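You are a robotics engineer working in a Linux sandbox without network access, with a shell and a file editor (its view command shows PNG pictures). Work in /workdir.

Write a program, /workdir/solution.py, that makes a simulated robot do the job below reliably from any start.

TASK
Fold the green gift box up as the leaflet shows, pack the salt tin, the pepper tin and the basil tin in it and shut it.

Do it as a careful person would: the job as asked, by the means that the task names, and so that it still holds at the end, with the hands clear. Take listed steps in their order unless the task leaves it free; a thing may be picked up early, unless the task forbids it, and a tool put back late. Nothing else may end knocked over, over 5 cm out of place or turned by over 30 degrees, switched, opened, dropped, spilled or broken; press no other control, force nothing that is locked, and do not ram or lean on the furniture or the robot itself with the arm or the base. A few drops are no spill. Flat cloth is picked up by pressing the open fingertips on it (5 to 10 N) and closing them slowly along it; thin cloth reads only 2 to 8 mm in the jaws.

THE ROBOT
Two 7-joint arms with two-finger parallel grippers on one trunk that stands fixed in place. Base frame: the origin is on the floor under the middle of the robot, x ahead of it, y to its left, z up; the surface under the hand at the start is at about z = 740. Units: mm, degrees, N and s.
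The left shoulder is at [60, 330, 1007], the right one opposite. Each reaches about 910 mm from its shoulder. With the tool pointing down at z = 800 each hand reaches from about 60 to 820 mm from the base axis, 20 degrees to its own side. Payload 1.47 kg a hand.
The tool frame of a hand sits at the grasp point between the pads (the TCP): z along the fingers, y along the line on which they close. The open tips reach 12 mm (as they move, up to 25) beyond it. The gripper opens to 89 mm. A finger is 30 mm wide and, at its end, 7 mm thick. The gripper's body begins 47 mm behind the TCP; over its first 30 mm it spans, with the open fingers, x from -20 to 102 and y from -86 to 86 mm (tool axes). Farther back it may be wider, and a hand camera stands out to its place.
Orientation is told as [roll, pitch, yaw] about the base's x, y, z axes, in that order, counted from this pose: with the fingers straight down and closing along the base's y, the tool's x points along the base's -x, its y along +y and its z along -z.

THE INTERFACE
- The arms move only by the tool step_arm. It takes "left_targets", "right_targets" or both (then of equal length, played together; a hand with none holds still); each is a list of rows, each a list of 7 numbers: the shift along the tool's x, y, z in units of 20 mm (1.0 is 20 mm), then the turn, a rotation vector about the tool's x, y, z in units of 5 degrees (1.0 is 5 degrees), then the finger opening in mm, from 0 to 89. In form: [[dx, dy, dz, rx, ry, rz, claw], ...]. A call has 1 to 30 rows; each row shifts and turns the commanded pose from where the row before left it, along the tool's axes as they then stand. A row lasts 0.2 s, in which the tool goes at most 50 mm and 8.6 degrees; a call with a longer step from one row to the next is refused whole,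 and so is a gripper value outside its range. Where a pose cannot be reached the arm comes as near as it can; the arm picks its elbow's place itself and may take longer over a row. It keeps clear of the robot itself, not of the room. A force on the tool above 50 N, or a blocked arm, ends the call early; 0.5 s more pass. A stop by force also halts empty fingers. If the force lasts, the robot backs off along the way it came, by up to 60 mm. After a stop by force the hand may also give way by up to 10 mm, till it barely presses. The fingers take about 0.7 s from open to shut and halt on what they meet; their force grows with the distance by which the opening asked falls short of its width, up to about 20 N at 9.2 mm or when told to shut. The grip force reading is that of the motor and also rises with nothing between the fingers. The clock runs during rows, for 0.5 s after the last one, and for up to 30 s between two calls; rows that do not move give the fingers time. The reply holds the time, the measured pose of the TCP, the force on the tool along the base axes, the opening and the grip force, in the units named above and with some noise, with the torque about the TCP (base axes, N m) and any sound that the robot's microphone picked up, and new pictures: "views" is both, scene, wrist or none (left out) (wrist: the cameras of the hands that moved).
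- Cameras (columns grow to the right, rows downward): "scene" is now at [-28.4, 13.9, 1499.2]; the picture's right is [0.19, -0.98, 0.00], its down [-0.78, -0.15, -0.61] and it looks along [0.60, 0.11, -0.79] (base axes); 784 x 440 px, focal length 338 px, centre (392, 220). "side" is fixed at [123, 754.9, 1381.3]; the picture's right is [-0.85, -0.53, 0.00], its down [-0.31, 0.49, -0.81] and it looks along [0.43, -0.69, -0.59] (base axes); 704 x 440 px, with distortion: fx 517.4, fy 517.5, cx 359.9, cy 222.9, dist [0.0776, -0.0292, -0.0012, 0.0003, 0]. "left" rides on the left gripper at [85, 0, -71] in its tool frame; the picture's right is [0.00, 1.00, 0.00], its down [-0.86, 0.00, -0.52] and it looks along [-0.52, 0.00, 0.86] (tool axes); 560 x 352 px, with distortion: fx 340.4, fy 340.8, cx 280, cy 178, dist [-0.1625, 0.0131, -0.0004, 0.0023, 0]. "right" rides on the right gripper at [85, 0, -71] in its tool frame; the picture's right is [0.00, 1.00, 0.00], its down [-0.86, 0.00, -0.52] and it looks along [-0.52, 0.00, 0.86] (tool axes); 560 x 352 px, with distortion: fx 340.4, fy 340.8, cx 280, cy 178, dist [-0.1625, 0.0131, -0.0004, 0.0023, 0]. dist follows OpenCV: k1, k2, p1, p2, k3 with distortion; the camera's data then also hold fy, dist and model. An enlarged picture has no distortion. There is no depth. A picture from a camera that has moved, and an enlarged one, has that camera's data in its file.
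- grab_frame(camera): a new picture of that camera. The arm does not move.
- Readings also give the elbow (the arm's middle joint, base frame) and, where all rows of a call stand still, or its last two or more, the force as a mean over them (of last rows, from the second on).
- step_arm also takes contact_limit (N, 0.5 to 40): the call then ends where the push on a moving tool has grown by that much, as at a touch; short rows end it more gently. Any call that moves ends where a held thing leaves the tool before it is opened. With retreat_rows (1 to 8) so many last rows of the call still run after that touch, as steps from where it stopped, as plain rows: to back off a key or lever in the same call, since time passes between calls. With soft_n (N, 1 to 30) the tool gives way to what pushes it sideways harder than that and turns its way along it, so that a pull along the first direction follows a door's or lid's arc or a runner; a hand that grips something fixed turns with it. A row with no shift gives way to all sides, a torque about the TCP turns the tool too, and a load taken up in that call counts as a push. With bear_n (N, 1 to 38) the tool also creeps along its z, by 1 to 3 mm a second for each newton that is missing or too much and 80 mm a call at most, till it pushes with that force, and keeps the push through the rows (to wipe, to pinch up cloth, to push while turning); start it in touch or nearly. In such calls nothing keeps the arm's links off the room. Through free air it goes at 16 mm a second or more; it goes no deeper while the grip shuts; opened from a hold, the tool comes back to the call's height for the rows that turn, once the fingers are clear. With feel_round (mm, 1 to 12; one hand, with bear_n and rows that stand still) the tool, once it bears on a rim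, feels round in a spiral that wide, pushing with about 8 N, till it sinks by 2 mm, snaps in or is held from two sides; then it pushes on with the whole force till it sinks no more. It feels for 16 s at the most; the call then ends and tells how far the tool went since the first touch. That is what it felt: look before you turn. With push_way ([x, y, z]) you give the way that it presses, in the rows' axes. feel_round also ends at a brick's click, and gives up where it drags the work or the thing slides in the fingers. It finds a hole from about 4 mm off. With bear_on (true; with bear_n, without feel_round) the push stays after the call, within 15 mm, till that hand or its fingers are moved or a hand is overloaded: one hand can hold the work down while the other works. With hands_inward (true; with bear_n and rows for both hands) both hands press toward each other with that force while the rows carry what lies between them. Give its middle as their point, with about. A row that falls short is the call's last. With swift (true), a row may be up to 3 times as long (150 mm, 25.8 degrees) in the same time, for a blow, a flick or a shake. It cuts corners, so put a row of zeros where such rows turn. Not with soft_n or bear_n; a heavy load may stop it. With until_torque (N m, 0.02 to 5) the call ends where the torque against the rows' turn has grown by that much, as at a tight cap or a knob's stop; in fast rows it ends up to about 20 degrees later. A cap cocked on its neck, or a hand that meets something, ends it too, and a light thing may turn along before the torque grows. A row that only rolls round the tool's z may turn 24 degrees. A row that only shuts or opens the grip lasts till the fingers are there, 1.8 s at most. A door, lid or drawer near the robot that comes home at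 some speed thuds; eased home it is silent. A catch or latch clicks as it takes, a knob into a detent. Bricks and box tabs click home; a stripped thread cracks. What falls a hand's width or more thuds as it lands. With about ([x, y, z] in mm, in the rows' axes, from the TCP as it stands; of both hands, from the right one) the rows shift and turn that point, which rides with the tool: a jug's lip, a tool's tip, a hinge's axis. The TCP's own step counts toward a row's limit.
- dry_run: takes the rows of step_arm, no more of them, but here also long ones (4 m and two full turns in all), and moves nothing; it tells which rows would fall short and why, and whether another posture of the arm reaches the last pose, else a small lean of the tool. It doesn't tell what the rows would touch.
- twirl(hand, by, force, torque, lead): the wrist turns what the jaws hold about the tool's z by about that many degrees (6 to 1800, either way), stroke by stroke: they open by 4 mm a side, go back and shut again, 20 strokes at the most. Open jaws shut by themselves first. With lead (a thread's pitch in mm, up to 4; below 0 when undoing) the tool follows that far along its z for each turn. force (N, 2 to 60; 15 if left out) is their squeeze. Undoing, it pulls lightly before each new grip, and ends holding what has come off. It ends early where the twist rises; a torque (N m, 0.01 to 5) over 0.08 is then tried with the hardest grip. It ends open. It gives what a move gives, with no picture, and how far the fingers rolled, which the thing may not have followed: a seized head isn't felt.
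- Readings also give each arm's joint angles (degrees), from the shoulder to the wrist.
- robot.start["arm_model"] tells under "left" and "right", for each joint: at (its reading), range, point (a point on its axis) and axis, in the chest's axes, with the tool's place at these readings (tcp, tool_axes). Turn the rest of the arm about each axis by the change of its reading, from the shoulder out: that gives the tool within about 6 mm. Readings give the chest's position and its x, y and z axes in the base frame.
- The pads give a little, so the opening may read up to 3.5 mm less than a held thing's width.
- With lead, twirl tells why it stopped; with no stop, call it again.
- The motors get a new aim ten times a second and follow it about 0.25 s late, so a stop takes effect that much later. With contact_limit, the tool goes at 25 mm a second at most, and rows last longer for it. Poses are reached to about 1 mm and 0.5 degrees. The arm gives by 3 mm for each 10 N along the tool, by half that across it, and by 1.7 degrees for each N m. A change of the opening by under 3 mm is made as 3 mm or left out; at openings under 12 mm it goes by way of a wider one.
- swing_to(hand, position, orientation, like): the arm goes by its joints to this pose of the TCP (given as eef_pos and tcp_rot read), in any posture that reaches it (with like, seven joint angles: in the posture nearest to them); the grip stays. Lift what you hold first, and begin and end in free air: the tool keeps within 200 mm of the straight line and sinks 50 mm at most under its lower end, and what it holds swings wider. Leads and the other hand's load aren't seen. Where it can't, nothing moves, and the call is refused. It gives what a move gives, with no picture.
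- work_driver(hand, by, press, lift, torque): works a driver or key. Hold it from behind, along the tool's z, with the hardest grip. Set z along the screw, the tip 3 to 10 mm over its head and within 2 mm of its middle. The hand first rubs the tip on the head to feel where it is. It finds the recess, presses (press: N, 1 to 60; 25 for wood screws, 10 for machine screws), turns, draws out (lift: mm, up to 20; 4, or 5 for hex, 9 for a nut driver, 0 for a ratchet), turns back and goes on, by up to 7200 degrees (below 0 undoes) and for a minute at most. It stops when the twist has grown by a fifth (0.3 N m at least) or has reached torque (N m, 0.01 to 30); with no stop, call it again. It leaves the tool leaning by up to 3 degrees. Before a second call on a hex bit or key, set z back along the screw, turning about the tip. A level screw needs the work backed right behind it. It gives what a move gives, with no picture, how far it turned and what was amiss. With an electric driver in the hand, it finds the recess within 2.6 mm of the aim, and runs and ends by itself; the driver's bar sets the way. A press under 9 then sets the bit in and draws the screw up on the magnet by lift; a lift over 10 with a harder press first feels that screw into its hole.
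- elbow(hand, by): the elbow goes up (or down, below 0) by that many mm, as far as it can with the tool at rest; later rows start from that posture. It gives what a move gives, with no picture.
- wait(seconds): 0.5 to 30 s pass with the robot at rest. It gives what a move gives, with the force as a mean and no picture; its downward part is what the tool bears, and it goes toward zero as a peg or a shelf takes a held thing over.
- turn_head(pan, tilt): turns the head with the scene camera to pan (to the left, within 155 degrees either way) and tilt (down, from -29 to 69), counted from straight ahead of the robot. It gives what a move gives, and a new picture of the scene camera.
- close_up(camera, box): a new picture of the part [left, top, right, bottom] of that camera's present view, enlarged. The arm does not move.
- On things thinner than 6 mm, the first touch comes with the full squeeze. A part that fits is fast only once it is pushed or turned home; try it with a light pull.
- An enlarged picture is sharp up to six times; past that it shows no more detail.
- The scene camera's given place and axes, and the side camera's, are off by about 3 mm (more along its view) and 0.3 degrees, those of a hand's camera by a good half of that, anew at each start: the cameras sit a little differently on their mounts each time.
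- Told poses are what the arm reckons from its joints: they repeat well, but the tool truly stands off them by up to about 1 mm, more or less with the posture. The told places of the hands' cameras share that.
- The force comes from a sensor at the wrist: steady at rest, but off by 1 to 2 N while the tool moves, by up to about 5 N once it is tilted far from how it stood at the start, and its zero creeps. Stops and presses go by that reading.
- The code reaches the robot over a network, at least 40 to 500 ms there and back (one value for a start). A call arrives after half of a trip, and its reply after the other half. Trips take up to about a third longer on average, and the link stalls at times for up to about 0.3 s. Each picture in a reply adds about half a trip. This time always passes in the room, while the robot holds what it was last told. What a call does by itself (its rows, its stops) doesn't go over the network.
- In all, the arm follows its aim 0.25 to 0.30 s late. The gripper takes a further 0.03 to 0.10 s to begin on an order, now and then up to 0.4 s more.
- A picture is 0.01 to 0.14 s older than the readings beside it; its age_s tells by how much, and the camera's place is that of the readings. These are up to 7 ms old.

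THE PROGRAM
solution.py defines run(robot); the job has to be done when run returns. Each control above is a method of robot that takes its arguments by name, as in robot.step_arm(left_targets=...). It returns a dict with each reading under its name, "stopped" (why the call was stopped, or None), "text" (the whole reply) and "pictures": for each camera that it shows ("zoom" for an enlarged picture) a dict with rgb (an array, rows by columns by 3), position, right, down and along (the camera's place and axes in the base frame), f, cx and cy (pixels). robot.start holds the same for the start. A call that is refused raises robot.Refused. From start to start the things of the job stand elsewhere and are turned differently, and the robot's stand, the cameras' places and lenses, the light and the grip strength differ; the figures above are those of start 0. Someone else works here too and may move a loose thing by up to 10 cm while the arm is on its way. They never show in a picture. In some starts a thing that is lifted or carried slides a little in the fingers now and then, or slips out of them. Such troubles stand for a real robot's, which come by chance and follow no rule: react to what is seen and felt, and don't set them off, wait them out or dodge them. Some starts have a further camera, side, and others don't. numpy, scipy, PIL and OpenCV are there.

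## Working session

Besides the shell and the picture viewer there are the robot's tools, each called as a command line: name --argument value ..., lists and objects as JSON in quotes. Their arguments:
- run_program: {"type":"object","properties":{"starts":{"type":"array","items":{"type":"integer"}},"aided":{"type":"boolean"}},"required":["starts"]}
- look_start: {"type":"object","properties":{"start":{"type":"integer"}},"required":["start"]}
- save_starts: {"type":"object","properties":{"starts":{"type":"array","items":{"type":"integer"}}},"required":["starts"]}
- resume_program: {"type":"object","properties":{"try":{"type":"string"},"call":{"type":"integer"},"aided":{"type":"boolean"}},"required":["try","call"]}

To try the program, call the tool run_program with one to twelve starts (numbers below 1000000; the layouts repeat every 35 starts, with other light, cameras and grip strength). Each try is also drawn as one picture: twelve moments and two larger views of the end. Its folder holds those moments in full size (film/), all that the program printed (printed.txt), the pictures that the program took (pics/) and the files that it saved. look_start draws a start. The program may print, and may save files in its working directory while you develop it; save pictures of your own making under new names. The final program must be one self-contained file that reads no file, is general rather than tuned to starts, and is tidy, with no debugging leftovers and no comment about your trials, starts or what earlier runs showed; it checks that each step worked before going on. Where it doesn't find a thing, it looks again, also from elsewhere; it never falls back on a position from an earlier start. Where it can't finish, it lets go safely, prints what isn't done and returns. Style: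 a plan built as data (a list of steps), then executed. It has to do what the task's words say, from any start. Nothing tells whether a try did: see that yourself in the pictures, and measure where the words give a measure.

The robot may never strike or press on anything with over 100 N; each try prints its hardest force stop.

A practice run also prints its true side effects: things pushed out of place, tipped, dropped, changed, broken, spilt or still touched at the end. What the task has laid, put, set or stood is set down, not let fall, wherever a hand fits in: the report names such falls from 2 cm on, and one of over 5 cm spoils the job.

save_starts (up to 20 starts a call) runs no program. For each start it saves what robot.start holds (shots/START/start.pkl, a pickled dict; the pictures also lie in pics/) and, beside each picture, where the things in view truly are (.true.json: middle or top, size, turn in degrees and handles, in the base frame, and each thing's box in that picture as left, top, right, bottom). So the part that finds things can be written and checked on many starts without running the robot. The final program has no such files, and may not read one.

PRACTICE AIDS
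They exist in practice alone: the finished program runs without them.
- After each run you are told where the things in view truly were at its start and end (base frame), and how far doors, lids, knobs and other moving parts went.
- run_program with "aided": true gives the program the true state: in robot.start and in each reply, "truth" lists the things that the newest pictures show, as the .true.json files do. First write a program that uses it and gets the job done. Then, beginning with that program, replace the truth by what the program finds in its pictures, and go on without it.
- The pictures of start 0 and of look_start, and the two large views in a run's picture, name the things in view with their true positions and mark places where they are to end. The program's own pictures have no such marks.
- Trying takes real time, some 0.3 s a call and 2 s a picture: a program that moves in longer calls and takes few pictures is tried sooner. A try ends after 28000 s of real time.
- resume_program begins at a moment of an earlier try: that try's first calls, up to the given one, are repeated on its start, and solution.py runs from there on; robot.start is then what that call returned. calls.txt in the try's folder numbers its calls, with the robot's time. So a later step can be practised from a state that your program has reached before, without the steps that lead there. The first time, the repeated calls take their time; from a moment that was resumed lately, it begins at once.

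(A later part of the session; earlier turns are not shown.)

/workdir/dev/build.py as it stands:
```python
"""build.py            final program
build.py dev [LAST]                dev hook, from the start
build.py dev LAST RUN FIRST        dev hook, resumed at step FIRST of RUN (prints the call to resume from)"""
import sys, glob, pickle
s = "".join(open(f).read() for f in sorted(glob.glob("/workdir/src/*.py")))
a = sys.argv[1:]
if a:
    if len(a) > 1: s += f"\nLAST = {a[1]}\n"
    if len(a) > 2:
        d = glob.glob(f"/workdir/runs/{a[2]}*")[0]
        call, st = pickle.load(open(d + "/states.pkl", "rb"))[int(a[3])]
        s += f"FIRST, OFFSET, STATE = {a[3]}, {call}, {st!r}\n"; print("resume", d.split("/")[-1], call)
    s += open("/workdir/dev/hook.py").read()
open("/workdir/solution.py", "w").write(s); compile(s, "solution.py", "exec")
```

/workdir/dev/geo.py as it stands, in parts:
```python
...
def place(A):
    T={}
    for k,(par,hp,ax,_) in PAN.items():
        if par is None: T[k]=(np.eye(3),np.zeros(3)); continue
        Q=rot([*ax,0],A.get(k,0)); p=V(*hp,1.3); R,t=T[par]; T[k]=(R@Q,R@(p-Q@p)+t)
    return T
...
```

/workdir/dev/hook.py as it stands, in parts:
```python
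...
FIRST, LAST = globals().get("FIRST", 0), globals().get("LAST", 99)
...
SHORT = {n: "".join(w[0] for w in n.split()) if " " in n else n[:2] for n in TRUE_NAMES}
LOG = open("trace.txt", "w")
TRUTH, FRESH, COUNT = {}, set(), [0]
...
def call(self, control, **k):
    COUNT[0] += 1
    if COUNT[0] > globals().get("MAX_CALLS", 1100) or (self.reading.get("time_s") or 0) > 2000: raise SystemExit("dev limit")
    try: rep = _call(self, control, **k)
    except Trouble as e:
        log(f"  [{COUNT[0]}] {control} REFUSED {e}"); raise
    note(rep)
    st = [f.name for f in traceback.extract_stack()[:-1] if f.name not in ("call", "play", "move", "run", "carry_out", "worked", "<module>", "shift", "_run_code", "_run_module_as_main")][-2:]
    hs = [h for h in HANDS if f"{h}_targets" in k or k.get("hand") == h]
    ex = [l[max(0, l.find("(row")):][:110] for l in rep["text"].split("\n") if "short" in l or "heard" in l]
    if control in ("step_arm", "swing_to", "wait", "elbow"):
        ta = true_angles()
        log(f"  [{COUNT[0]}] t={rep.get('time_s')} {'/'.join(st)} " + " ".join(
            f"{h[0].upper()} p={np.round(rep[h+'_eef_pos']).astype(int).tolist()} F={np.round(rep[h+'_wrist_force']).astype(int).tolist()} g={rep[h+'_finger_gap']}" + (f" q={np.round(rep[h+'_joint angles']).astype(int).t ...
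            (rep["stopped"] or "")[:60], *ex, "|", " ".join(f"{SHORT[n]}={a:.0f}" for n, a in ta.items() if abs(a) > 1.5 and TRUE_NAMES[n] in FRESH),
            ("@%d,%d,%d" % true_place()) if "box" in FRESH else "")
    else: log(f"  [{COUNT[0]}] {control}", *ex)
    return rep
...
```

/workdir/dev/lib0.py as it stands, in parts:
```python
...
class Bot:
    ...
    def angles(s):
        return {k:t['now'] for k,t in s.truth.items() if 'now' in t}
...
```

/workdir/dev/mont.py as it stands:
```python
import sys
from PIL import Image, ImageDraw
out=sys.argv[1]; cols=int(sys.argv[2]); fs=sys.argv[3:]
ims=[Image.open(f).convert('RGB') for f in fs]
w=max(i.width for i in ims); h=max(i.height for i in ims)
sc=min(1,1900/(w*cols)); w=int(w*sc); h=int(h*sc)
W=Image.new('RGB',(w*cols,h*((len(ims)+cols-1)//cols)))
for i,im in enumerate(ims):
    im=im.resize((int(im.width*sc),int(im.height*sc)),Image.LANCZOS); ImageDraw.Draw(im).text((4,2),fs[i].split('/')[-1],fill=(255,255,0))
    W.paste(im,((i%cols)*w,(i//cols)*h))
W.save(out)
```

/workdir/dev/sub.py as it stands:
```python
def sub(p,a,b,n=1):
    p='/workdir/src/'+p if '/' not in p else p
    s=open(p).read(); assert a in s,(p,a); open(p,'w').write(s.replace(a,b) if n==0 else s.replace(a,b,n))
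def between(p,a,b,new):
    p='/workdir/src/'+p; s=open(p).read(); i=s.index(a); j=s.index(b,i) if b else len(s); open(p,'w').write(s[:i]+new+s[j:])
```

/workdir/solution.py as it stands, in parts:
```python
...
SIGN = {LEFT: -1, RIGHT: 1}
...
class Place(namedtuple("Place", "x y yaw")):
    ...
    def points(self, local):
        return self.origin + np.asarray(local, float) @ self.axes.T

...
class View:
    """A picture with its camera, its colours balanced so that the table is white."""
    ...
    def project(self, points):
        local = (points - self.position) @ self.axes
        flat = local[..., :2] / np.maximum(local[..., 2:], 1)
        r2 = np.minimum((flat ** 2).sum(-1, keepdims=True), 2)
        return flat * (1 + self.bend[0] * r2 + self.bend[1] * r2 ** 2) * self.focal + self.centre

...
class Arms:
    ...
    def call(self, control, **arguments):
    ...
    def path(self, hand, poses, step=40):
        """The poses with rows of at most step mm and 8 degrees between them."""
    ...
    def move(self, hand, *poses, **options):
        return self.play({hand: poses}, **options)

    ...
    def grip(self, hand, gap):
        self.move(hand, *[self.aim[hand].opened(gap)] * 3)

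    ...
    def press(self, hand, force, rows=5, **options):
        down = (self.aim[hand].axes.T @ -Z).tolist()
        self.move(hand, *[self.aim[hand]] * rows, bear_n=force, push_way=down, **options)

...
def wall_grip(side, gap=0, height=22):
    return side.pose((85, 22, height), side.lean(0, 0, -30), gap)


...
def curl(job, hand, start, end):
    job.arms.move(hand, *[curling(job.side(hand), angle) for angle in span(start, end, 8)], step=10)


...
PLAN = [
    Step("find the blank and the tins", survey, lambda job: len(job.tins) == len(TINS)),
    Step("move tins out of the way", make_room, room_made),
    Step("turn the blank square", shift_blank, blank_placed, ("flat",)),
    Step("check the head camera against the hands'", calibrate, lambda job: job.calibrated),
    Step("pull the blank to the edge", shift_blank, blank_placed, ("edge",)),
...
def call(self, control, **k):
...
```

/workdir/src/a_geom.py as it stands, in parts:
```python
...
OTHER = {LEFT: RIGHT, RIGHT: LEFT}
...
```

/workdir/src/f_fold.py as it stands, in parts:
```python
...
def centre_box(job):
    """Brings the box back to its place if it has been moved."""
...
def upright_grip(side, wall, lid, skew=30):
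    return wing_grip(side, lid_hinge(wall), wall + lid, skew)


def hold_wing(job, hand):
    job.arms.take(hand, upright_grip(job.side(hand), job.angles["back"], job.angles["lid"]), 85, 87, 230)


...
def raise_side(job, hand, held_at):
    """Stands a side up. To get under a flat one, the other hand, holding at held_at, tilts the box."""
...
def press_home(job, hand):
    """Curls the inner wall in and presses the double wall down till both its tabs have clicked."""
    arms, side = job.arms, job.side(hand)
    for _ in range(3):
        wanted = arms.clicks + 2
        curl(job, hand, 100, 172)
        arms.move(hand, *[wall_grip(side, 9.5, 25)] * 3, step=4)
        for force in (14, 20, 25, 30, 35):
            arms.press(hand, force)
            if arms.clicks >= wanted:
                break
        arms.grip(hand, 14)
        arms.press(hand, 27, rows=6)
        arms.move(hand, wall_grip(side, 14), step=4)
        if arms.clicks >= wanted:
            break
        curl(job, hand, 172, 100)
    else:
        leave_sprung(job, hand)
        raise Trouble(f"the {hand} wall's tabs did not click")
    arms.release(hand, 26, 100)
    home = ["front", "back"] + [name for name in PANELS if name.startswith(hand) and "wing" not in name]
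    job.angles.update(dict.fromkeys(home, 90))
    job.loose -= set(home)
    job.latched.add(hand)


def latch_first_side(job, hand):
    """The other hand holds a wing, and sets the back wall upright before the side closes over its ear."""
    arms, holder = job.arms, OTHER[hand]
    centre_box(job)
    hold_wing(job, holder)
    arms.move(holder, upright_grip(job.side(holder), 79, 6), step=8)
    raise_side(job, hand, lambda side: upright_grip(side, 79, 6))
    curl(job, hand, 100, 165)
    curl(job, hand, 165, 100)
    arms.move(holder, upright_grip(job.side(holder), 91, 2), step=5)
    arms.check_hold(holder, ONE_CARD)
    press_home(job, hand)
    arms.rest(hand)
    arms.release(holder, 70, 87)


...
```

```bash
cd /workdir; for r in 069_start14 069_start10; do echo "=== $r"; awk '/^STEP 12/{f=1} /^STEP 13/{f=0} f' runs/$r/trace.txt | sed -E 's/ q=\[[^]]*\]//g; s/ t=[0-9.]*//; s/ (lfe|lbe|lo|lt|li|lw)=[-0-9]*//g' | cut -c1-170 | head -42; done
```

```text
=== 069_start14
STEP 12 latch the right side (call 258) table=[388.0, 490.8, -299.2]
  [259] take/approach L p=[463, 131, 940] F=[0, 0, 1] g=30.4  | fr=88 ba=90 @491,46,-1
  [260] take/approach L p=[462, 131, 848] F=[0, 0, 1] g=30.4  | fr=88 ba=90 rfe=86 @491,46,-1
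  [261] take/slide_on L p=[500, 131, 783] F=[0, -1, 1] g=30.4  | fr=88 ba=90 rfe=86 rbe=87 @491,46,-1
  [262] slide_on/grip L p=[500, 130, 783] F=[0, 0, 1] g=9.6  | fr=88 ba=90 rfe=85 rbe=87 @491,45,-1
  [263] slide_on/wait L p=[500, 130, 783] F=[0, 0, 1] g=9.6 R p=[440, -340, 1020] F=[0, 0, 0] g=59.5  | fr=88 ba=90 rfe=85 rbe=87 @491,45,-1
  [264] raise_side/approach R p=[491, -113, 940] F=[0, -2, 1] g=87.7  | fr=88 ba=90 ri=63 @491,45,-1
  [265] raise_side/approach R p=[491, -112, 858] F=[0, -1, 1] g=87.7  | ba=90 ro=49 rt=33 ri=63 @491,45,-1
  [266] latch_second_side/raise_side R p=[493, -36, 801] F=[0, -4, 1] g=58.3  | rfe=89 rbe=91 ro=86 rt=36 ri=69 @491,46,-1
  [267] press_home/curl R p=[497, -39, 791] F=[-2, -1, 0] g=14.3  | rfe=90 rbe=90 ro=90 rt=55 ri=118 @494,46,0
  [268] latch_second_side/press_home R p=[497, -39, 787] F=[0, 1, 0] g=11.2 stopped in row 4 (right hand): the held thing left the tool; | rfe=90 rbe=90 ro=90 rt=56 ri=12
  [269] latch_second_side/press_home R p=[497, -39, 787] F=[0, 0, 0] g=9.6  | rfe=90 rbe=90 ro=90 rt=58 ri=121 @491,45,-1
  [270] press_home/press R p=[498, -39, 782] F=[0, 1, 1] g=9.6 stopped in row 4 (right hand): the held thing left the tool; | rfe=90 rbe=90 ro=90 rt=64 ri=116 @491,45,-1
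  [271] press_home/press R p=[498, -38, 782] F=[-2, -3, 11] g=9.9  | rfe=90 rbe=90 ro=90 rt=69 ri=110 @492,46,-1
  [272] press_home/press R p=[498, -38, 780] F=[-4, -5, 21] g=10.5  heard: click, click | rfe=90 rbe=90 ro=90 rt=81 ri=98 @492,46,-1
  [273] press_home/grip R p=[498, -38, 780] F=[0, 1, 1] g=13.6  | ba=90 rfe=90 rbe=90 ro=90 rt=81 ri=98 @491,46,-1
  [274] press_home/press R p=[498, -36, 779] F=[-5, -7, 28] g=14.9  | ba=90 rfe=90 rbe=90 ro=90 rt=88 ri=92 @491,46,-1
  [275] latch_second_side/press_home R p=[496, -41, 781] F=[2, 3, 3] g=13.6  | rfe=90 rbe=90 ro=90 rt=87 ri=93 @490,44,-1
  [276] release/grip R p=[496, -41, 781] F=[0, 0, 0] g=26.0  | rfe=90 rbe=90 ro=90 rt=87 ri=93 @491,46,-1
  [277] press_home/release R p=[443, -41, 864] F=[0, 1, 0] g=26.0  | ba=90 rfe=90 ro=90 rt=87 ri=93 @491,46,-1
  [278] rest/lift R p=[441, -40, 1015] F=[0, 0, 0] g=26.0  | fr=89 ba=90 rt=87 ri=93 @491,46,-1
  [279] latch_second_side/rest R p=[432, -342, 1016] F=[0, 0, 0] g=26.0  | fr=89 ba=90 rt=87 ri=93 @491,46,-1
  [280] latch_second_side/rest R p=[440, -339, 1020] F=[0, 0, 0] g=26.0  | fr=89 ba=90 rt=87 ri=93 @491,46,-1
  [281] release/grip L p=[500, 131, 783] F=[0, 0, 0] g=26.4  | fr=89 ba=90 rt=87 ri=93 @491,46,-1
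  [282] latch_second_side/release L p=[451, 132, 869] F=[0, 0, 1] g=26.4  | fr=89 ba=90 rt=87 @491,46,-1
  [283] rest/lift L p=[450, 132, 1020] F=[0, -1, 0] g=26.4  | fr=89 rt=87 @491,46,-1
  [284] rest L p=[439, 340, 1020] F=[0, 0, 0] g=26.4  | fr=89 rt=87 @491,46,-1
  [285] rest L p=[440, 340, 1020] F=[0, 0, 0] g=26.4  | fr=89 rt=87 @491,46,-1
  [286] close_up
LOOK [286] [490.2, 46.1, -0.9] err=[-0.8, 0.1, 0.1]/-16 0.4s
=== 069_start10
STEP 12 latch the right side (call 462) table=[385.5, 339.8, -450.2]
  [463] take/approach L p=[466, 53, 940] F=[2, -1, 1] g=29.6  | fr=88 ba=90 @492,-34,-4
  [464] take/approach L p=[467, 52, 848] F=[1, -1, 1] g=29.6  | fr=88 ba=90 rfe=86 @492,-34,-4
  [465] take/slide_on L p=[504, 50, 783] F=[1, -1, 1] g=29.6  | fr=88 ba=90 rfe=86 rbe=88 @492,-34,-4
  [466] slide_on/grip L p=[504, 51, 783] F=[1, -1, 1] g=9.6  | fr=88 ba=90 rfe=86 rbe=88 @492,-35,-4
  [467] slide_on/wait L p=[504, 51, 783] F=[1, -1, 1] g=9.6 R p=[440, -340, 1020] F=[0, 1, 0] g=59.9  | fr=88 ba=90 rfe=86 rbe=88 @492,-35,-4
  [468] raise_side/approach R p=[483, -192, 940] F=[0, 0, 0] g=88.1  | fr=88 ba=90 ri=63 @492,-35,-4
  [469] raise_side/approach R p=[483, -192, 858] F=[0, 1, 0] g=88.1  | ba=90 ro=49 rt=31 ri=63 @492,-35,-4
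  [470] latch_second_side/raise_side R p=[488, -116, 800] F=[0, 0, 0] g=58.5  | rfe=89 rbe=89 ro=88 rt=34 ri=69 @492,-35,-4
  [471] press_home/curl R p=[491, -119, 792] F=[-3, -2, 2] g=12.9  | rfe=90 rbe=90 ro=90 rt=56 ri=119 @496,-34,-2
  [472] latch_second_side/press_home R p=[492, -120, 788] F=[-2, 0, 3] g=10.4  | rfe=90 rbe=90 ro=90 rt=58 ri=120 @496,-35,-2
  [473] press_home/press R p=[494, -119, 782] F=[-3, -2, 12] g=10.7  | rfe=90 rbe=90 ro=90 rt=68 ri=110 @495,-35,-2
  [474] press_home/press R p=[493, -120, 781] F=[-1, -1, 2] g=10.4 stopped in row 5 (right hand): the held thing left the tool; | rfe=90 rbe=90 ro=90 rt=69 ri=110 @495,-3
  [475] press_home/press R p=[494, -118, 781] F=[-5, -5, 18] g=10.4  | rfe=90 rbe=90 ro=90 rt=69 ri=110 @496,-33,-2
  [476] press_home/press R p=[494, -118, 781] F=[-6, -7, 24] g=10.7  | rfe=90 rbe=90 ro=90 rt=69 ri=110 @496,-33,-2
  [477] press_home/press R p=[495, -117, 781] F=[-7, -9, 28] g=10.7  | rfe=90 rbe=90 ro=90 rt=69 ri=110 @496,-33,-2
  [478] press_home/press R p=[495, -117, 780] F=[-8, -10, 37] g=11.1  | rfe=90 rbe=90 ro=90 rt=69 ri=110 @496,-33,-2
  [479] press_home/grip R p=[495, -116, 780] F=[-6, -8, 34] g=14.4  | rfe=90 rbe=90 ro=90 rt=69 ri=109 @496,-33,-2
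  [480] press_home/press R p=[495, -116, 780] F=[-4, -5, 27] g=14.4  | rfe=90 rbe=90 ro=90 rt=69 ri=109 @496,-33,-2
  [481] latch_second_side/press_home R p=[493, -121, 782] F=[2, 2, 7] g=13.7  | rfe=90 rbe=90 ro=90 rt=71 ri=108 @494,-36,-3
  [482] press_home/curl R p=[485, -118, 794] F=[0, 1, 0] g=58.5  | rfe=90 rbe=90 ro=90 rt=70 ri=109 @494,-35,-3
  [483] press_home/curl R p=[491, -122, 785] F=[0, 1, 0] g=15.2  | rfe=90 rbe=90 ro=90 rt=70 ri=109 @494,-35,-3
  [484] latch_second_side/press_home R p=[490, -120, 784] F=[0, 2, 0] g=9.6 stopped in row 4 (right hand): the held thing left the tool; | rfe=90 rbe=90 ro=90 rt=70 ri=11
  [485] latch_second_side/press_home R p=[493, -120, 786] F=[-2, 0, -1] g=10.0  | rfe=90 rbe=90 ro=90 rt=70 ri=111 @495,-35,-2
  [486] press_home/press R p=[494, -120, 780] F=[-4, -3, 13] g=10.4  heard: click, click | rfe=90 rbe=90 ro=90 rt=80 ri=100 @496,-35,-2
  [487] press_home/grip R p=[493, -120, 781] F=[1, 2, 1] g=14.1  | rfe=90 rbe=90 ro=90 rt=79 ri=100 @494,-36,-3
  [488] press_home/press R p=[494, -118, 779] F=[-4, -4, 26] g=14.8  | rfe=90 rbe=90 ro=90 rt=88 ri=92 @494,-35,-3
  [489] latch_second_side/press_home R p=[492, -121, 781] F=[2, 3, 3] g=14.1  | rfe=90 rbe=90 ro=90 rt=88 ri=92 @492,-37,-3
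  [490] release/grip R p=[492, -121, 781] F=[0, 1, 0] g=25.9  | rfe=90 rbe=90 ro=90 rt=87 ri=92 @494,-35,-3
  [491] press_home/release R p=[439, -118, 864] F=[0, 1, 1] g=25.9  | ba=90 rfe=90 ro=90 rt=87 ri=92 @494,-35,-3
  [492] rest/lift R p=[436, -118, 1014] F=[0, 1, 0] g=25.9  | fr=89 ba=90 rt=87 ri=92 @494,-35,-3
  [493] latch_second_side/rest R p=[431, -341, 1015] F=[0, 2, 0] g=25.9  | fr=89 ba=90 rt=87 ri=92 @494,-35,-3
  [494] latch_second_side/rest R p=[440, -339, 1020] F=[1, 1, 0] g=25.9  | fr=89 ba=90 rt=87 ri=92 @494,-35,-3
  [495] release/grip L p=[505, 50, 783] F=[1, -1, 1] g=25.5  | fr=89 ba=90 rt=87 ri=92 @494,-35,-3
  [496] latch_second_side/release L p=[455, 53, 868] F=[1, -1, 1] g=25.5  | fr=89 ba=90 rt=87 @494,-35,-3
  [497] rest/lift L p=[454, 53, 1020] F=[1, 0, 0] g=25.5  | fr=89 rt=87 @494,-35,-3
  [498] rest L p=[436, 340, 1019] F=[0, 0, -1] g=25.5  | rfe=90 rbe=90 ro=90 rt=87 ri=92 @494,-35,-3
  [499] rest L p=[440, 340, 1020] F=[0, -1, -1] g=25.5  | rfe=90 rbe=90 ro=90 rt=87 ri=92 @494,-35,-3
  [500] close_up
LOOK [500] [492.2, -35.9, -2.6] err=[-1.9, -0.9, 0.4]/-16 0.3s
```

```bash
cd /workdir; python3 - <<'E'
import sys; sys.path.insert(0,'dev')
from sub import *
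sub('/workdir/dev/hook.py','''" ".join(f"{SHORT[n]}={a:.0f}" for n, a in ta.items()''','''" ".join(f"{SHORT[n]}={a:.{int(n[-3:] in ('top', 'ner', 'ter'))}f}" for n, a in ta.items()''')
sub('/workdir/dev/hook.py','''LOG = open(''','''SHORT["lid"] = "LID"
LOG = open(''')
E
cat > dev/x1.py <<'E'

def xact(job, hand):
    arms, side = job.arms, job.side(hand)
    wanted = arms.clicks + 2
    arms.move(hand, *[wall_grip(side, XGAP, 25)] * 3, step=4)
    for force in (14, 20, 25, 30, 35):
        arms.press(hand, force)
        if arms.clicks >= wanted:
            break
    arms.grip(hand, 14)
    arms.press(hand, 27, rows=6)
    raise SystemExit
PLAN[FIRST] = PLAN[FIRST]._replace(action=xact)
E
python3 dev/build.py dev 12 069_start10 12; cat dev/x1.py >> solution.py; echo "XGAP = 7" >> solution.py; sed -n 469,473p runs/069_start10/calls.txt | cut -c1-150
```

```text
resume 069_start10 462
469 961.7 s step_arm
470 964.4 s step_arm
471 967.1 s step_arm
472 969.1 s step_arm
473 970.8 s step_arm
```

resume_program --try "069_start10" --call 471 --aided true

```text
start 10: the program ran to its end; ended at 994 s after 9 calls; force stops 0; side effects: gift box is still touched; gift box left roll is still touched; gift box left inner is still touched; gift box right roll is still touched; gift box right inner is still touched; picture: runs/070_start10/film.png
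truly, at the start (base frame, mm): green gift box middle [628.0, 2.0, 741.0], turned 54.0 degrees; salt tin middle [501.0, 272.0, 749.0], turned -4.0 degrees; green gift box inside top [625.0, 4.0, 743.0], turned 54.0 degrees; pepper tin middle [535.0, -314.0, 749.0], turned 77.0 degrees; basil tin middle [739.0, -298.0, 749.0], turned 158.0 degrees; green gift box tuck flap middle [427.0, 149.0, 741.0], turned to -0.0 degrees (shut 90.0, open 0.0); green gift box lid middle [491.0, 102.0, 741.0], turned to -0.0 degrees (shut 90.0, open 0.0); green gift box right lid wing middle [551.0, 183.0, 741.0], turned to 0.0 degrees (shut 90.0, open 0.0); green gift box left lid wing middle [432.0, 21.0, 741.0], turned to 0.0 degrees (shut 90.0, open 0.0); green gift box back wall middle [559.0, 52.0, 741.0], turned to -0.0 degrees (shut 90.0, open 0.0); green gift box right back ear middle [625.0, 139.0, 741.0], turned to 0.0 degrees (shut 90.0, open 0.0); green gift box left back ear middle [496.0, -36.0, 741.0], turned to 0.0 degrees (shut 90.0, open 0.0); green gift box left inner wall middle [516.0, -151.0, 741.0], turned to 0.0 degrees (shut 90.0, open 0.0); green gift box right outer wall middle [699.0, 98.0, 741.0], turned to -0.0 degrees (shut 90.0, open 0.0); green gift box left wall top middle [536.0, -123.0, 741.0], turned to 0.0 degrees (shut 90.0, open 0.0); green gift box left outer wall middle [557.0, -95.0, 741.0], turned to -0.0 degrees (shut 90.0, open 0.0)
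truly, at the end (base frame, mm): green gift box middle [507.0, -108.0, 741.0], turned -93.0 degrees; salt tin middle [501.0, 272.0, 749.0], turned -4.0 degrees; green gift box inside top [511.0, -109.0, 743.0], turned -93.0 degrees; pepper tin middle [535.0, -314.0, 749.0], turned 77.0 degrees; basil tin middle [739.0, -298.0, 749.0], turned 158.0 degrees; green gift box left inner wall middle [516.0, 47.0, 786.0], turned to 53.2 degrees (shut 90.0, open 0.0); green gift box left wall top middle [516.0, 45.0, 754.0], turned to 27.7 degrees (shut 90.0, open 0.0); green gift box right inner wall middle [505.0, -147.0, 773.0], turned to 66.4 degrees (shut 90.0, open 0.0); green gift box left outer wall middle [514.0, 11.0, 746.0], turned to 9.0 degrees (shut 90.0, open 0.0); green gift box front wall middle [435.0, -104.0, 767.0], turned to 55.2 degrees (shut 90.0, open 0.0); green gift box right wall top middle [504.0, -166.0, 799.0], turned to 55.9 degrees (shut 90.0, open 0.0); green gift box right outer wall middle [503.0, -183.0, 770.0], turned to 115.1 degrees (shut 90.0, open 0.0); green gift box left front ear middle [459.0, -12.0, 779.0], turned to 69.7 degrees (shut 90.0, open 0.0); green gift box right front ear middle [440.0, -168.0, 772.0], turned to 155.7 degrees (shut 90.0, open 0.0); green gift box back wall middle [580.0, -113.0, 767.0], turned to 53.1 degrees (shut 90.0, open 0.0); green gift box left back ear middle [566.0, -21.0, 779.0], turned to 75.5 degrees (shut 90.0, open 0.0)
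truly, parts that move: green gift box tuck flap turns from 90 (shut) to 0 (open) degrees: -0 at the start, -5.4 to -0 on the way, -1 at the end; green gift box lid turns from 90 (shut) to 0 (open) degrees: -0 at the start, -0.8 to 14.8 on the way, -0.8 at the end; green gift box right lid wing turns from 90 (shut) to 0 (open) degrees: 0 at the start, -7.8 to 4.1 on the way, 0.4 at the end; green gift box left lid wing turns from 90 (shut) to 0 (open) degrees: 0 at the start, -9.3 to 4.7 on the way, -2.1 at the end; green gift box back wall turns from 90 (shut) to 0 (open) degrees: -0 at the start, -0.3 to 136.6 on the way, 53.1 at the end; green gift box right back ear turns from 90 (shut) to 0 (open) degrees: 0 at the start, -2.8 to 150.8 on the way, 129 at the end; green gift box left back ear turns from 90 (shut) to 0 (open) degrees: 0 at the start, -1.2 to 147.8 on the way, 75.5 at the end; green gift box left inner wall turns from 90 (shut) to 0 (open) degrees: 0 at the start, 0 to 122.2 on the way, 53.2 at the end
```

```bash
cd /workdir; python3 - <<'E'
import sys; sys.path.insert(0,'dev')
from sub import *
sub('f_fold.py','''    """The other hand holds a wing, and sets the back wall upright before the side closes over its ear."""
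    arms, holder = job.arms, OTHER[hand]
    centre_box(job)
    hold_wing(job, holder)
    arms.move(holder, upright_grip(job.side(holder), 79, 6), step=8)
    raise_side(job, hand, lambda side: upright_grip(side, 79, 6))
''','''    """Creases a side and latches it while the other hand holds a wing.

    The back wall leans out at first, so that its ear stands up and makes the inner crease take
    most of the bend; then it is set upright, and the side closes over the ear.
    """
    arms, holder = job.arms, OTHER[hand]
    centre_box(job)
    hold_wing(job, holder)
    wall, lid = min(job.angles["back"], 76), job.angles["lid"]
    arms.move(holder, upright_grip(job.side(holder), wall, lid), step=8)
    raise_side(job, hand, lambda side: upright_grip(side, wall, lid))
''')
sub('f_fold.py','wall_grip(side, 9.5, 25)','wall_grip(side, 8.5, 25)')
E
python3 dev/build.py dev 12 069_start10 10
```

```text
resume 069_start10 218
```

resume_program --try "069_start10" --call 218 --aided true

```text
start 10: the program ran to its end; ended at 947 s after 241 calls; force stops 0; side effects: none; picture: runs/071_start10/film.png
truly, at the start (base frame, mm): green gift box middle [628.0, 2.0, 741.0], turned 54.0 degrees; salt tin middle [501.0, 272.0, 749.0], turned -4.0 degrees; green gift box inside top [625.0, 4.0, 743.0], turned 54.0 degrees; pepper tin middle [535.0, -314.0, 749.0], turned 77.0 degrees; basil tin middle [739.0, -298.0, 749.0], turned 158.0 degrees; green gift box tuck flap middle [427.0, 149.0, 741.0], turned to -0.0 degrees (shut 90.0, open 0.0); green gift box lid middle [491.0, 102.0, 741.0], turned to -0.0 degrees (shut 90.0, open 0.0); green gift box right lid wing middle [551.0, 183.0, 741.0], turned to 0.0 degrees (shut 90.0, open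 0.0); green gift box left lid wing middle [432.0, 21.0, 741.0], turned to 0.0 degrees (shut 90.0, open 0.0); green gift box back wall middle [559.0, 52.0, 741.0], turned to -0.0 degrees (shut 90.0, open 0.0); green gift box right back ear middle [625.0, 139.0, 741.0], turned to 0.0 degrees (shut 90.0, open 0.0); green gift box left back ear middle [496.0, -36.0, 741.0], turned to 0.0 degrees (shut 90.0, open 0.0); green gift box left inner wall middle [516.0, -151.0, 741.0], turned to 0.0 degrees (shut 90.0, open 0.0); green gift box right outer wall middle [699.0, 98.0, 741.0], turned to -0.0 degrees (shut 90.0, open 0.0); green gift box left wall top middle [536.0, -123.0, 741.0], turned to 0.0 degrees (shut 90.0, open 0.0); green gift box left outer wall middle [557.0, -95.0, 741.0], turned to -0.0 degrees (shut 90.0, open 0.0)
truly, at the end (base frame, mm): green gift box middle [494.0, -33.0, 741.0], turned -97.0 degrees; salt tin middle [501.0, 272.0, 749.0], turned -4.0 degrees; green gift box inside top [498.0, -34.0, 743.0], turned -97.0 degrees; pepper tin middle [535.0, -314.0, 749.0], turned 77.0 degrees; basil tin middle [739.0, -298.0, 749.0], turned 158.0 degrees; green gift box right lid wing middle [555.0, -141.0, 855.0], turned to -0.9 degrees (shut 90.0, open 0.0); green gift box right wall top middle [479.0, -162.0, 793.0], turned to 32.2 degrees (shut 90.0, open 0.0); green gift box right inner wall middle [482.0, -138.0, 814.0], turned to 62.8 degrees (shut 90.0, open 0.0); green gift box right outer wall middle [481.0, -141.0, 765.0], turned to 49.1 degrees (shut 90.0, open 0.0); green gift box right front ear middle [450.0, -115.0, 774.0], turned to 86.4 degrees (shut 90.0, open 0.0); green gift box right back ear middle [520.0, -122.0, 775.0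], turned to 88.7 degrees (shut 90.0, open 0.0); green gift box tuck flap middle [579.0, -43.0, 935.0], turned to -1.0 degrees (shut 90.0, open 0.0); green gift box left wall top middle [508.0, 94.0, 794.0], turned to 39.3 degrees (shut 90.0, open 0.0); green gift box left lid wing middle [578.0, 58.0, 855.0], turned to -1.5 degrees (shut 90.0, open 0.0); green gift box left inner wall middle [505.0, 64.0, 807.0], turned to 72.4 degrees (shut 90.0, open 0.0); green gift box lid middle [566.0, -41.0, 855.0], turned to 1.9 degrees (shut 90.0, open 0.0)
truly, parts that move: green gift box tuck flap turns from 90 (shut) to 0 (open) degrees: -0 at the start, -5.4 to -0 on the way, -1 at the end; green gift box lid turns from 90 (shut) to 0 (open) degrees: -0 at the start, -3.5 to 14.8 on the way, 1.9 at the end; green gift box right lid wing turns from 90 (shut) to 0 (open) degrees: 0 at the start, -6 to 2.3 on the way, -0.9 at the end; green gift box left lid wing turns from 90 (shut) to 0 (open) degrees: 0 at the start, -11.9 to 8.1 on the way, -1.5 at the end; green gift box back wall turns from 90 (shut) to 0 (open) degrees: -0 at the start, -0.3 to 136.6 on the way, 79.6 at the end; green gift box right back ear turns from 90 (shut) to 0 (open) degrees: 0 at the start, -2.8 to 150.8 on the way, 88.7 at the end; green gift box left back ear turns from 90 (shut) to 0 (open) degrees: 0 at the start, -1.2 to 147.8 on the way, 87.5 at the end; green gift box left inner wall turns from 90 (shut) to 0 (open) degrees: 0 at the start, 0 to 121.6 on the way, 72.4 at the end
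Trouble in 'fold the left side up and latch it': the left wall's tabs did not click
Trouble in 'fold the left side up and latch it': the left wall's tabs did not click
Trouble in 'fold the left side up and latch it': the left wall's tabs did not click
Trouble in 'fold the left side up and latch it': the left wall's tabs did not click
Not done: 10 fold the left side up and latch it
```

```bash
cd /workdir; cat > dev/lat.sh <<'E'
#!/bin/bash
for d in /workdir/runs/$1*; do echo "== $(basename $d)"; grep -E "^STEP 1[02]|^FAIL|curl|press_home|latch_first_side R" $d/trace.txt | grep -vE "release|crease_side" | sed -E 's/ q=\[[^]]*\]//g; s/ t=[0-9.]*//; s/ (lfe|lbe|rfe|rbe|lw|rw)=[-0-9]*//g; s/stopped in row.*tool;/HELD/; s/press_home\///; s/latch_[a-z]*_side\///' | awk '/^STEP 12/{s=1} {if(s) gsub(/ l[oti]=[-0-9.]*/,""); else gsub(/ r[oti]=[-0-9.]*/,""); print}' | cut -c1-150 | head -${2:-50}; done
E
chmod +x dev/lat.sh; dev/lat.sh 071
```

```text
== 071_start10
STEP 10 fold the left side up and latch it (call 219) table=[385.5, 339.8, -450.2]
  [225] latch_first_side R p=[580, -137, 865] F=[0, 0, 0] g=3.3  | fr=84 ba=71 @486,-28,-1
  [233] curl L p=[494, 53, 797] F=[-3, 0, 12] g=24.8  | fr=83 ba=74 lo=90.0 lt=49.9 li=106.3 @491,-29,-2
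  [234] curl L p=[491, 54, 800] F=[2, 1, -1] g=58.8  | ba=73 LID=-3 lo=77.5 lt=40.6 li=70.0 @487,-31,0
  [235] latch_first_side R p=[536, -138, 872] F=[0, -2, 0] g=3.0  | ba=88 lo=79.4 lt=40.1 li=69.0 @485,-30,-1
  [236] curl L p=[496, 58, 791] F=[1, 1, 2] g=14.8  | fr=83 ba=91 lo=89.9 lt=56.9 li=115.8 @494,-27,-4
  [237] press_home L p=[496, 57, 790] F=[1, 0, 7] g=10.4  | fr=83 ba=91 lo=90.4 lt=59.9 li=119.7 @494,-28,-3
  [238] press L p=[496, 57, 790] F=[-2, 3, 14] g=10.4  | fr=83 ba=91 lo=90.4 lt=60.5 li=119.1 @494,-29,-3
  [239] press L p=[496, 57, 786] F=[-1, 2, 16] g=10.4  | fr=83 ba=91 lo=90.4 lt=60.8 li=118.8 @494,-29,-3
  [240] press L p=[497, 56, 782] F=[-1, 4, 24] g=10.4  | fr=83 ba=91 lo=90.3 lt=63.9 li=115.8 @494,-29,-3
  [241] press L p=[497, 56, 781] F=[-2, 6, 30] g=10.4  | fr=83 ba=91 lo=90.3 lt=65.8 li=114.1 @494,-29,-3
  [242] press L p=[497, 56, 780] F=[-3, 8, 34] g=10.7  | fr=83 ba=91 lo=90.2 lt=67.3 li=112.6 @494,-29,-3
  [243] grip L p=[495, 57, 781] F=[1, -3, 3] g=14.8  | fr=83 ba=91 lo=89.8 lt=62.9 li=111.5 @492,-27,-3
  [244] press L p=[496, 56, 779] F=[-2, 6, 25] g=14.4  | fr=83 ba=91 lo=89.8 lt=70.8 li=108.2 @493,-28,-4
  [245] press_home L p=[495, 59, 782] F=[3, -2, 5] g=14.4  | fr=83 ba=91 lo=89.8 lt=70.1 li=108.9 @492,-26,-3
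  [246] curl L p=[489, 56, 795] F=[2, 2, -2] g=58.8  | fr=83 lo=75.3 lt=42.3 li=74.8 @490,-30,-2
  [247] curl L p=[493, 58, 787] F=[0, 0, 2] g=13.7  | fr=84 lo=90.3 lt=58.5 li=118.8 @496,-28,-5
  [248] press_home L p=[493, 57, 787] F=[-2, 1, 8] g=11.5  | fr=84 lo=90.4 lt=60.5 li=119.1 @496,-28,-5
  [249] press L p=[493, 57, 786] F=[-3, 2, 13] g=11.5  | fr=84 lo=90.4 lt=60.9 li=118.7 @496,-28,-5
  [250] press L p=[495, 57, 780] F=[-1, 2, 15] g=11.5  | fr=84 lo=90.4 lt=61.2 li=118.4 @497,-28,-5
  [251] press L p=[495, 57, 779] F=[-2, 5, 26] g=11.5  | fr=84 lo=90.4 lt=62.1 li=117.6 @497,-29,-5
  [252] press L p=[495, 57, 779] F=[-3, 5, 30] g=11.8  | fr=84 lo=90.4 lt=63.3 li=116.4 @497,-29,-5
  [253] press L p=[495, 56, 778] F=[-4, 7, 34] g=11.8  | fr=84 lo=90.4 lt=64.8 li=115.0 @497,-29,-5
  [254] grip L p=[494, 58, 779] F=[0, -1, 3] g=14.8  | fr=84 ba=91 lo=90.2 lt=63.8 li=112.0 @495,-27,-5
  [255] press L p=[494, 57, 778] F=[-4, 8, 27] g=14.8  | fr=84 ba=91 lo=90.3 lt=66.3 li=109.7 @495,-27,-5
  [256] press_home L p=[494, 60, 780] F=[1, 0, -1] g=14.4  | fr=84 lo=90.1 lt=65.1 li=113.2 @496,-25,-5
  [257] curl L p=[488, 56, 796] F=[2, 2, -2] g=58.8  | fr=84 lo=75.7 lt=41.3 li=74.3 @491,-30,-2
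  [258] curl L p=[494, 58, 788] F=[0, 0, 3] g=13.7  | fr=84 lo=90.3 lt=57.8 li=119.6 @496,-28,-5
  [259] press_home L p=[494, 58, 788] F=[-1, -1, 8] g=12.6  | fr=84 lo=90.4 lt=60.7 li=118.9 @497,-28,-5
  [260] press L p=[494, 58, 788] F=[-2, 2, 14] g=12.6  | fr=84 lo=90.4 lt=61.0 li=118.6 @497,-28,-5
  [261] press L p=[495, 58, 783] F=[-2, 3, 18] g=12.6  | fr=84 lo=90.4 lt=61.3 li=118.3 @497,-28,-5
  [262] press L p=[495, 58, 779] F=[-2, 4, 24] g=12.6  | fr=84 lo=90.4 lt=61.8 li=117.9 @497,-28,-5
  [263] press L p=[496, 57, 778] F=[-3, 7, 31] g=12.6  | fr=84 lo=90.4 lt=63.2 li=116.5 @497,-28,-5
  [264] press L p=[496, 57, 778] F=[-4, 7, 33] g=12.6  | fr=84 lo=90.4 lt=64.6 li=115.2 @497,-29,-5
  [265] grip L p=[494, 58, 779] F=[1, -1, 3] g=14.8  | fr=84 lo=90.0 lt=64.6 li=112.0 @495,-26,-5
  [266] press L p=[494, 57, 777] F=[-4, 7, 26] g=15.2  | fr=84 ba=91 lo=90.4 lt=66.0 li=110.5 @496,-27,-5
  [267] press_home L p=[494, 60, 780] F=[1, -1, -1] g=13.7  | fr=84 lo=90.2 lt=64.8 li=115.0 @496,-25,-5
  [268] curl L p=[489, 56, 796] F=[2, 2, -2] g=58.5  | fr=84 lo=75.8 lt=41.6 li=75.5 @492,-30,-2
  [269] leave_sprung L p=[489, 92, 815] F=[3, 0, -1] g=88.4  | LID=3 lo=51.3 lt=39.5 li=70.9 @489,-29,-2
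  [270] leave_sprung L p=[487, 141, 874] F=[3, 0, -1] g=88.4  | LID=3 lo=51.2 lt=39.5 li=70.9 @489,-29,-2
  [286] latch_first_side R p=[571, -140, 868] F=[0, 1, 0] g=3.3  | fr=84 ba=74 @487,-28,-3
  [290] curl L p=[499, 55, 793] F=[-1, 2, 3] g=19.6  | fr=84 ba=78 lo=89.5 lt=54.1 li=111.1 @492,-30,-3
  [291] curl L p=[494, 53, 801] F=[2, 2, -1] g=58.8  | ba=76 LID=-2 lo=79.3 lt=39.6 li=70.9 @487,-32,-1
  [292] latch_first_side R p=[533, -141, 872] F=[1, -2, 0] g=3.3  | ba=87 lo=82.0 lt=39.6 li=70.9 @484,-30,-2
  [293] curl L p=[499, 56, 792] F=[0, 2, 2] g=13.7  | fr=83 ba=91 lo=90.1 lt=55.8 li=118.2 @493,-30,-5
  [294] press_home L p=[499, 56, 792] F=[-2, 3, 9] g=10.0  | fr=83 ba=91 lo=90.4 lt=60.5 li=119.1 @493,-30,-5
  [295] press L p=[499, 56, 791] F=[-2, 4, 13] g=10.0  | fr=83 ba=91 lo=90.4 lt=61.2 li=118.5 @493,-30,-4
  [296] press L p=[500, 56, 785] F=[0, 4, 15] g=10.0  | fr=83 ba=91 lo=90.4 lt=61.4 li=118.2 @493,-30,-4
  [297] press L p=[501, 55, 781] F=[-2, 7, 25] g=10.0  | fr=83 ba=91 lo=90.3 lt=65.7 li=114.1 @493,-30,-4
  [298] press L p=[501, 55, 781] F=[-3, 8, 30] g=10.0  | fr=83 ba=91 lo=90.2 lt=67.2 li=112.7 @494,-30,-4
```

```bash
cd /workdir; cat dev/geo.py | head -50; ls runs/071_start10 runs/071_start10/film; ls runs/071_start10/pics | head -20; sed -n 1,3p runs/071_start10/calls.txt
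```

```text
import cv2
def mir(p): return [(-u,v) for u,v in p[::-1]]
def sym(p): return p+mir(p)
# name: (parent, hinge point, hinge axis, outline)
PAN={'base':(None,None,None,sym([(88,-54),(88,54)])),
 'fw':('base',(0,-54),(-1,0),sym([(85,-116.5),(85,-54)])),
 'bw':('base',(0,54),(1,0),sym([(85,54),(85,117)])),
 'l':('bw',(0,117),(1,0),sym([(77,117),(77,222)])),
 'tf':('l',(0,222),(1,0),sym([(72,222),(72,258),(66,272),(52,278)]))}
for k,s in(('r',1),('l',-1)):
    M=lambda p:[(s*u,v) for u,v in p]
    PAN[k+'fe']=('fw',(85*s,0),(0,-s),M([(85,-56.5),(134.5,-56.5),(134.5,-98.5),(109,-112.5),(85,-114)]))
    PAN[k+'be']=('bw',(85*s,0),(0,-s),M([(85,56.5),(134.5,56.5),(134.5,98.5),(109,112.5),(85,114)]))
    PAN[k+'ow']=('base',(88.3*s,0),(0,-s),M([(88.3,-55),(151.3,-55),(151.3,55),(88.3,55)]))
    PAN[k+'wt']=(k+'ow',(151.3*s,0),(0,-s),M([(151.3,-55),(158.2,-55),(158.2,55),(151.3,55)]))
    PAN[k+'iw']=(k+'wt',(158.2*s,0),(0,-s),M([(158.2,-51),(219.5,-48),(219.5,48),(158.2,51)]))
    PAN[k+'lw']=('l',(77*s,0),(0,-s),M([(77,120),(88,122),(100,129),(112,140),(130,164),(130,196),(77,215)]))
def fill(poly,d=3):
    P=np.array(poly,np.float32); lo,hi=P.min(0),P.max(0)
    G=[(u,v) for u in np.arange(lo[0],hi[0],d) for v in np.arange(lo[1],hi[1],d) if cv2.pointPolygonTest(P,(float(u),float(v)),False)>=0]
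    for a,b in zip(P,np.roll(P,1,0)): G+=list(np.linspace(a,b,int(np.linalg.norm(b-a)/d)+2))
    return np.c_[np.array(G),np.full(len(G),1.3)]
PTS={k:fill(v[3]) for k,v in PAN.items()}
def place(A):
    T={}
    for k,(par,hp,ax,_) in PAN.items():
        if par is None: T[k]=(np.eye(3),np.zeros(3)); continue
        Q=rot([*ax,0],A.get(k,0)); p=V(*hp,1.3); R,t=T[par]; T[k]=(R@Q,R@(p-Q@p)+t)
    return T
def parts(g):
    e=24.6-ext(g); w=g/2; B={}
    for s in(1,-1):
        y=lambda a,b:tuple(sorted((s*a,s*b)))
        B['tip%d'%s]=((-16,16),y(w,w+6.5),(e,e+40)); B['kn%d'%s]=((-16,16),y(w+2,w+17),(e+40,e+55)); B['link%d'%s]=((-12,12),y(w*.5+5,50+.4*g),(55,78))
    B.update(body=((-22,22),(-52,52),(72,105)),body2=((-37,37),(-52,52),(105,175)),cam=((68,102),(-17,17),(78,112)),brk=((22,85),(-8,8),(100,125)),bump=((-55,-20),(-25,25),(105,145)),wrist=((-45,45),(-45,45),(175,300)))
    return B
def clear(pose,cB,A,skip=()):
    p,R,g=pose; c,B=cB; T=place(A); out=[]
    for k,(Q,t) in T.items():
        L=((PTS[k]@Q.T+t)@B.T+c-p)@R; L[:,2]=24.6-L[:,2]
        for n,bx in parts(g).items():
            if (k,n[:3]) in skip or k in skip: continue
            bx=np.array(bx); d=np.maximum(bx[:,0]-L,L-bx[:,1]); d=np.linalg.norm(np.maximum(d,0),axis=1)+np.minimum(d.max(1),0)
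            out.append((round(float(d.min())-1.3),k,n))
    for n,bx in parts(g).items():
        C=np.array([(x,y,24.6-s) for x in bx[0] for y in bx[1] for s in bx[2]]); out.append((round((C@R.T+p)[:,2].min()-740),'table',n))
    return sorted(out)
runs/071_start10:
calls.txt
film
film.png
looks.pkl
pics
printed.txt
solution.py
states.pkl
trace.txt

runs/071_start10/film:
00_0s.png
01_39s.png
02_71s.png
03_109s.png
04_157s.png
05_230s.png
06_303s.png
07_425s.png
08_559s.png
09_730s.png
10_811s.png
11_947s.png
259_zoom.json
259_zoom.png
260_scene.json
260_scene.png
325_zoom.json
325_zoom.png
388_zoom.json
388_zoom.png
452_zoom.json
452_zoom.png
512_zoom.json
512_zoom.png
1 0.9 s step_arm
2 3.0 s step_arm
3 6.8 s swing_to
```

```bash
cd /workdir; python3 dev/mont.py /tmp/m.png 2 runs/071_start10/film/08_559s.png runs/071_start10/film/09_730s.png runs/071_start10/film/10_811s.png runs/071_start10/pics/325_zoom.png; python3 -c "
from PIL import Image
print(Image.open('/tmp/m.png').size, Image.open('/workdir/runs/071_start10/film/08_559s.png').size)"; grep -n -E " (53[0-9]|54[0-9]|55[0-9])\.[0-9] s" runs/071_start10/calls.txt | head -20; ls runs/069_start10/pics | head -30
```

```text
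(1568, 880) (640, 400)
246:246 532.3 s step_arm
247:247 535.0 s step_arm
248:248 536.5 s step_arm
249:249 538.2 s step_arm
250:250 539.9 s step_arm
251:251 541.5 s step_arm
252:252 543.2 s step_arm
253:253 544.9 s step_arm
254:254 547.1 s step_arm
255:255 549.0 s step_arm
256:256 550.5 s step_arm
257:257 553.2 s step_arm
258:258 556.5 s step_arm
259:259 558.5 s step_arm
000_left.json
000_left.png
000_right.json
000_right.png
000_scene.json
000_scene.png
000_side.json
000_side.png
008_scene.json
008_scene.png
009_zoom.json
009_zoom.png
010_zoom.json
010_zoom.png
011_zoom.json
011_zoom.png
012_zoom.json
012_zoom.png
013_zoom.json
013_zoom.png
014_zoom.json
014_zoom.png
015_zoom.json
015_zoom.png
016_zoom.json
016_zoom.png
017_zoom.json
017_zoom.png
018_zoom.json
018_zoom.png
```

View /tmp/m.png

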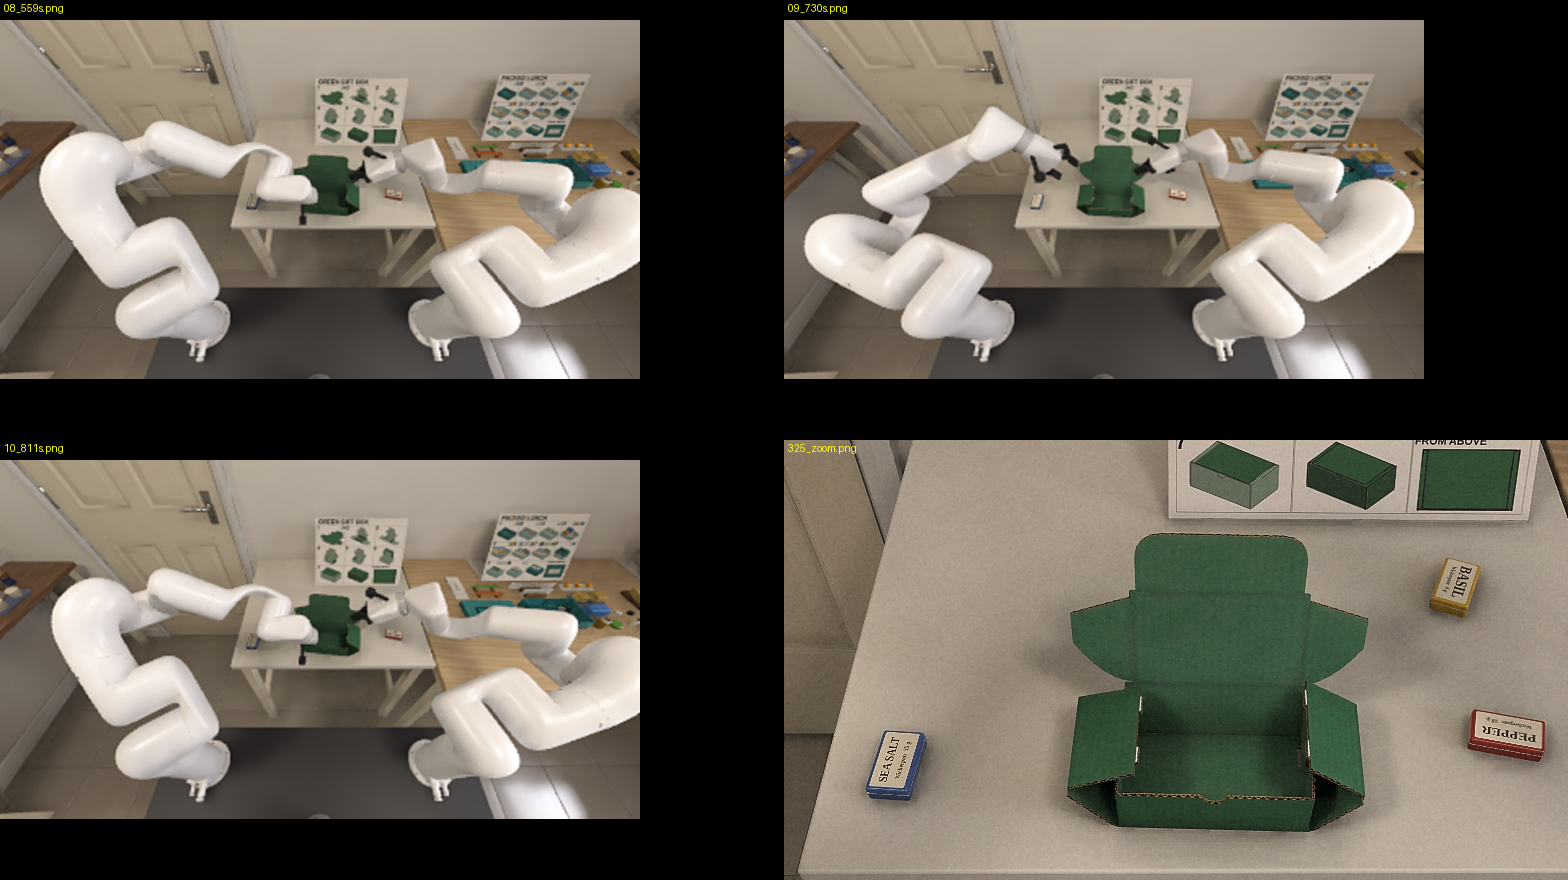

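```bash
cd /workdir; cat > dev/x1.py <<'E'

def shots(job, hand):
    arms = job.arms
    side = View(arms.call("grab_frame", camera="side")["pictures"]["side"])
    c = side.project(job.place.points([(SIGN[hand] * 85, -10, 65)]))[0]
    arms.call("close_up", camera="side", box=[int(v) for v in (c[0] - 75, c[1] - 47, c[0] + 75, c[1] + 47)])
    arms.call("grab_frame", camera=hand)
def xact(job, hand):
    arms, side = job.arms, job.side(hand)
    wanted = arms.clicks + 2
    curl(job, hand, 100, 172)
    arms.move(hand, *[wall_grip(side, 9.5, 25)] * 3, step=4)
    for force in (14, 20, 25):
        arms.press(hand, force)
        if arms.clicks >= wanted:
            break
    shots(job, hand)
    raise SystemExit
PLAN[FIRST] = PLAN[FIRST]._replace(action=xact)
E
python3 dev/build.py dev 10 069_start10 10; cat dev/x1.py >> solution.py
```

```text
resume 069_start10 218
```

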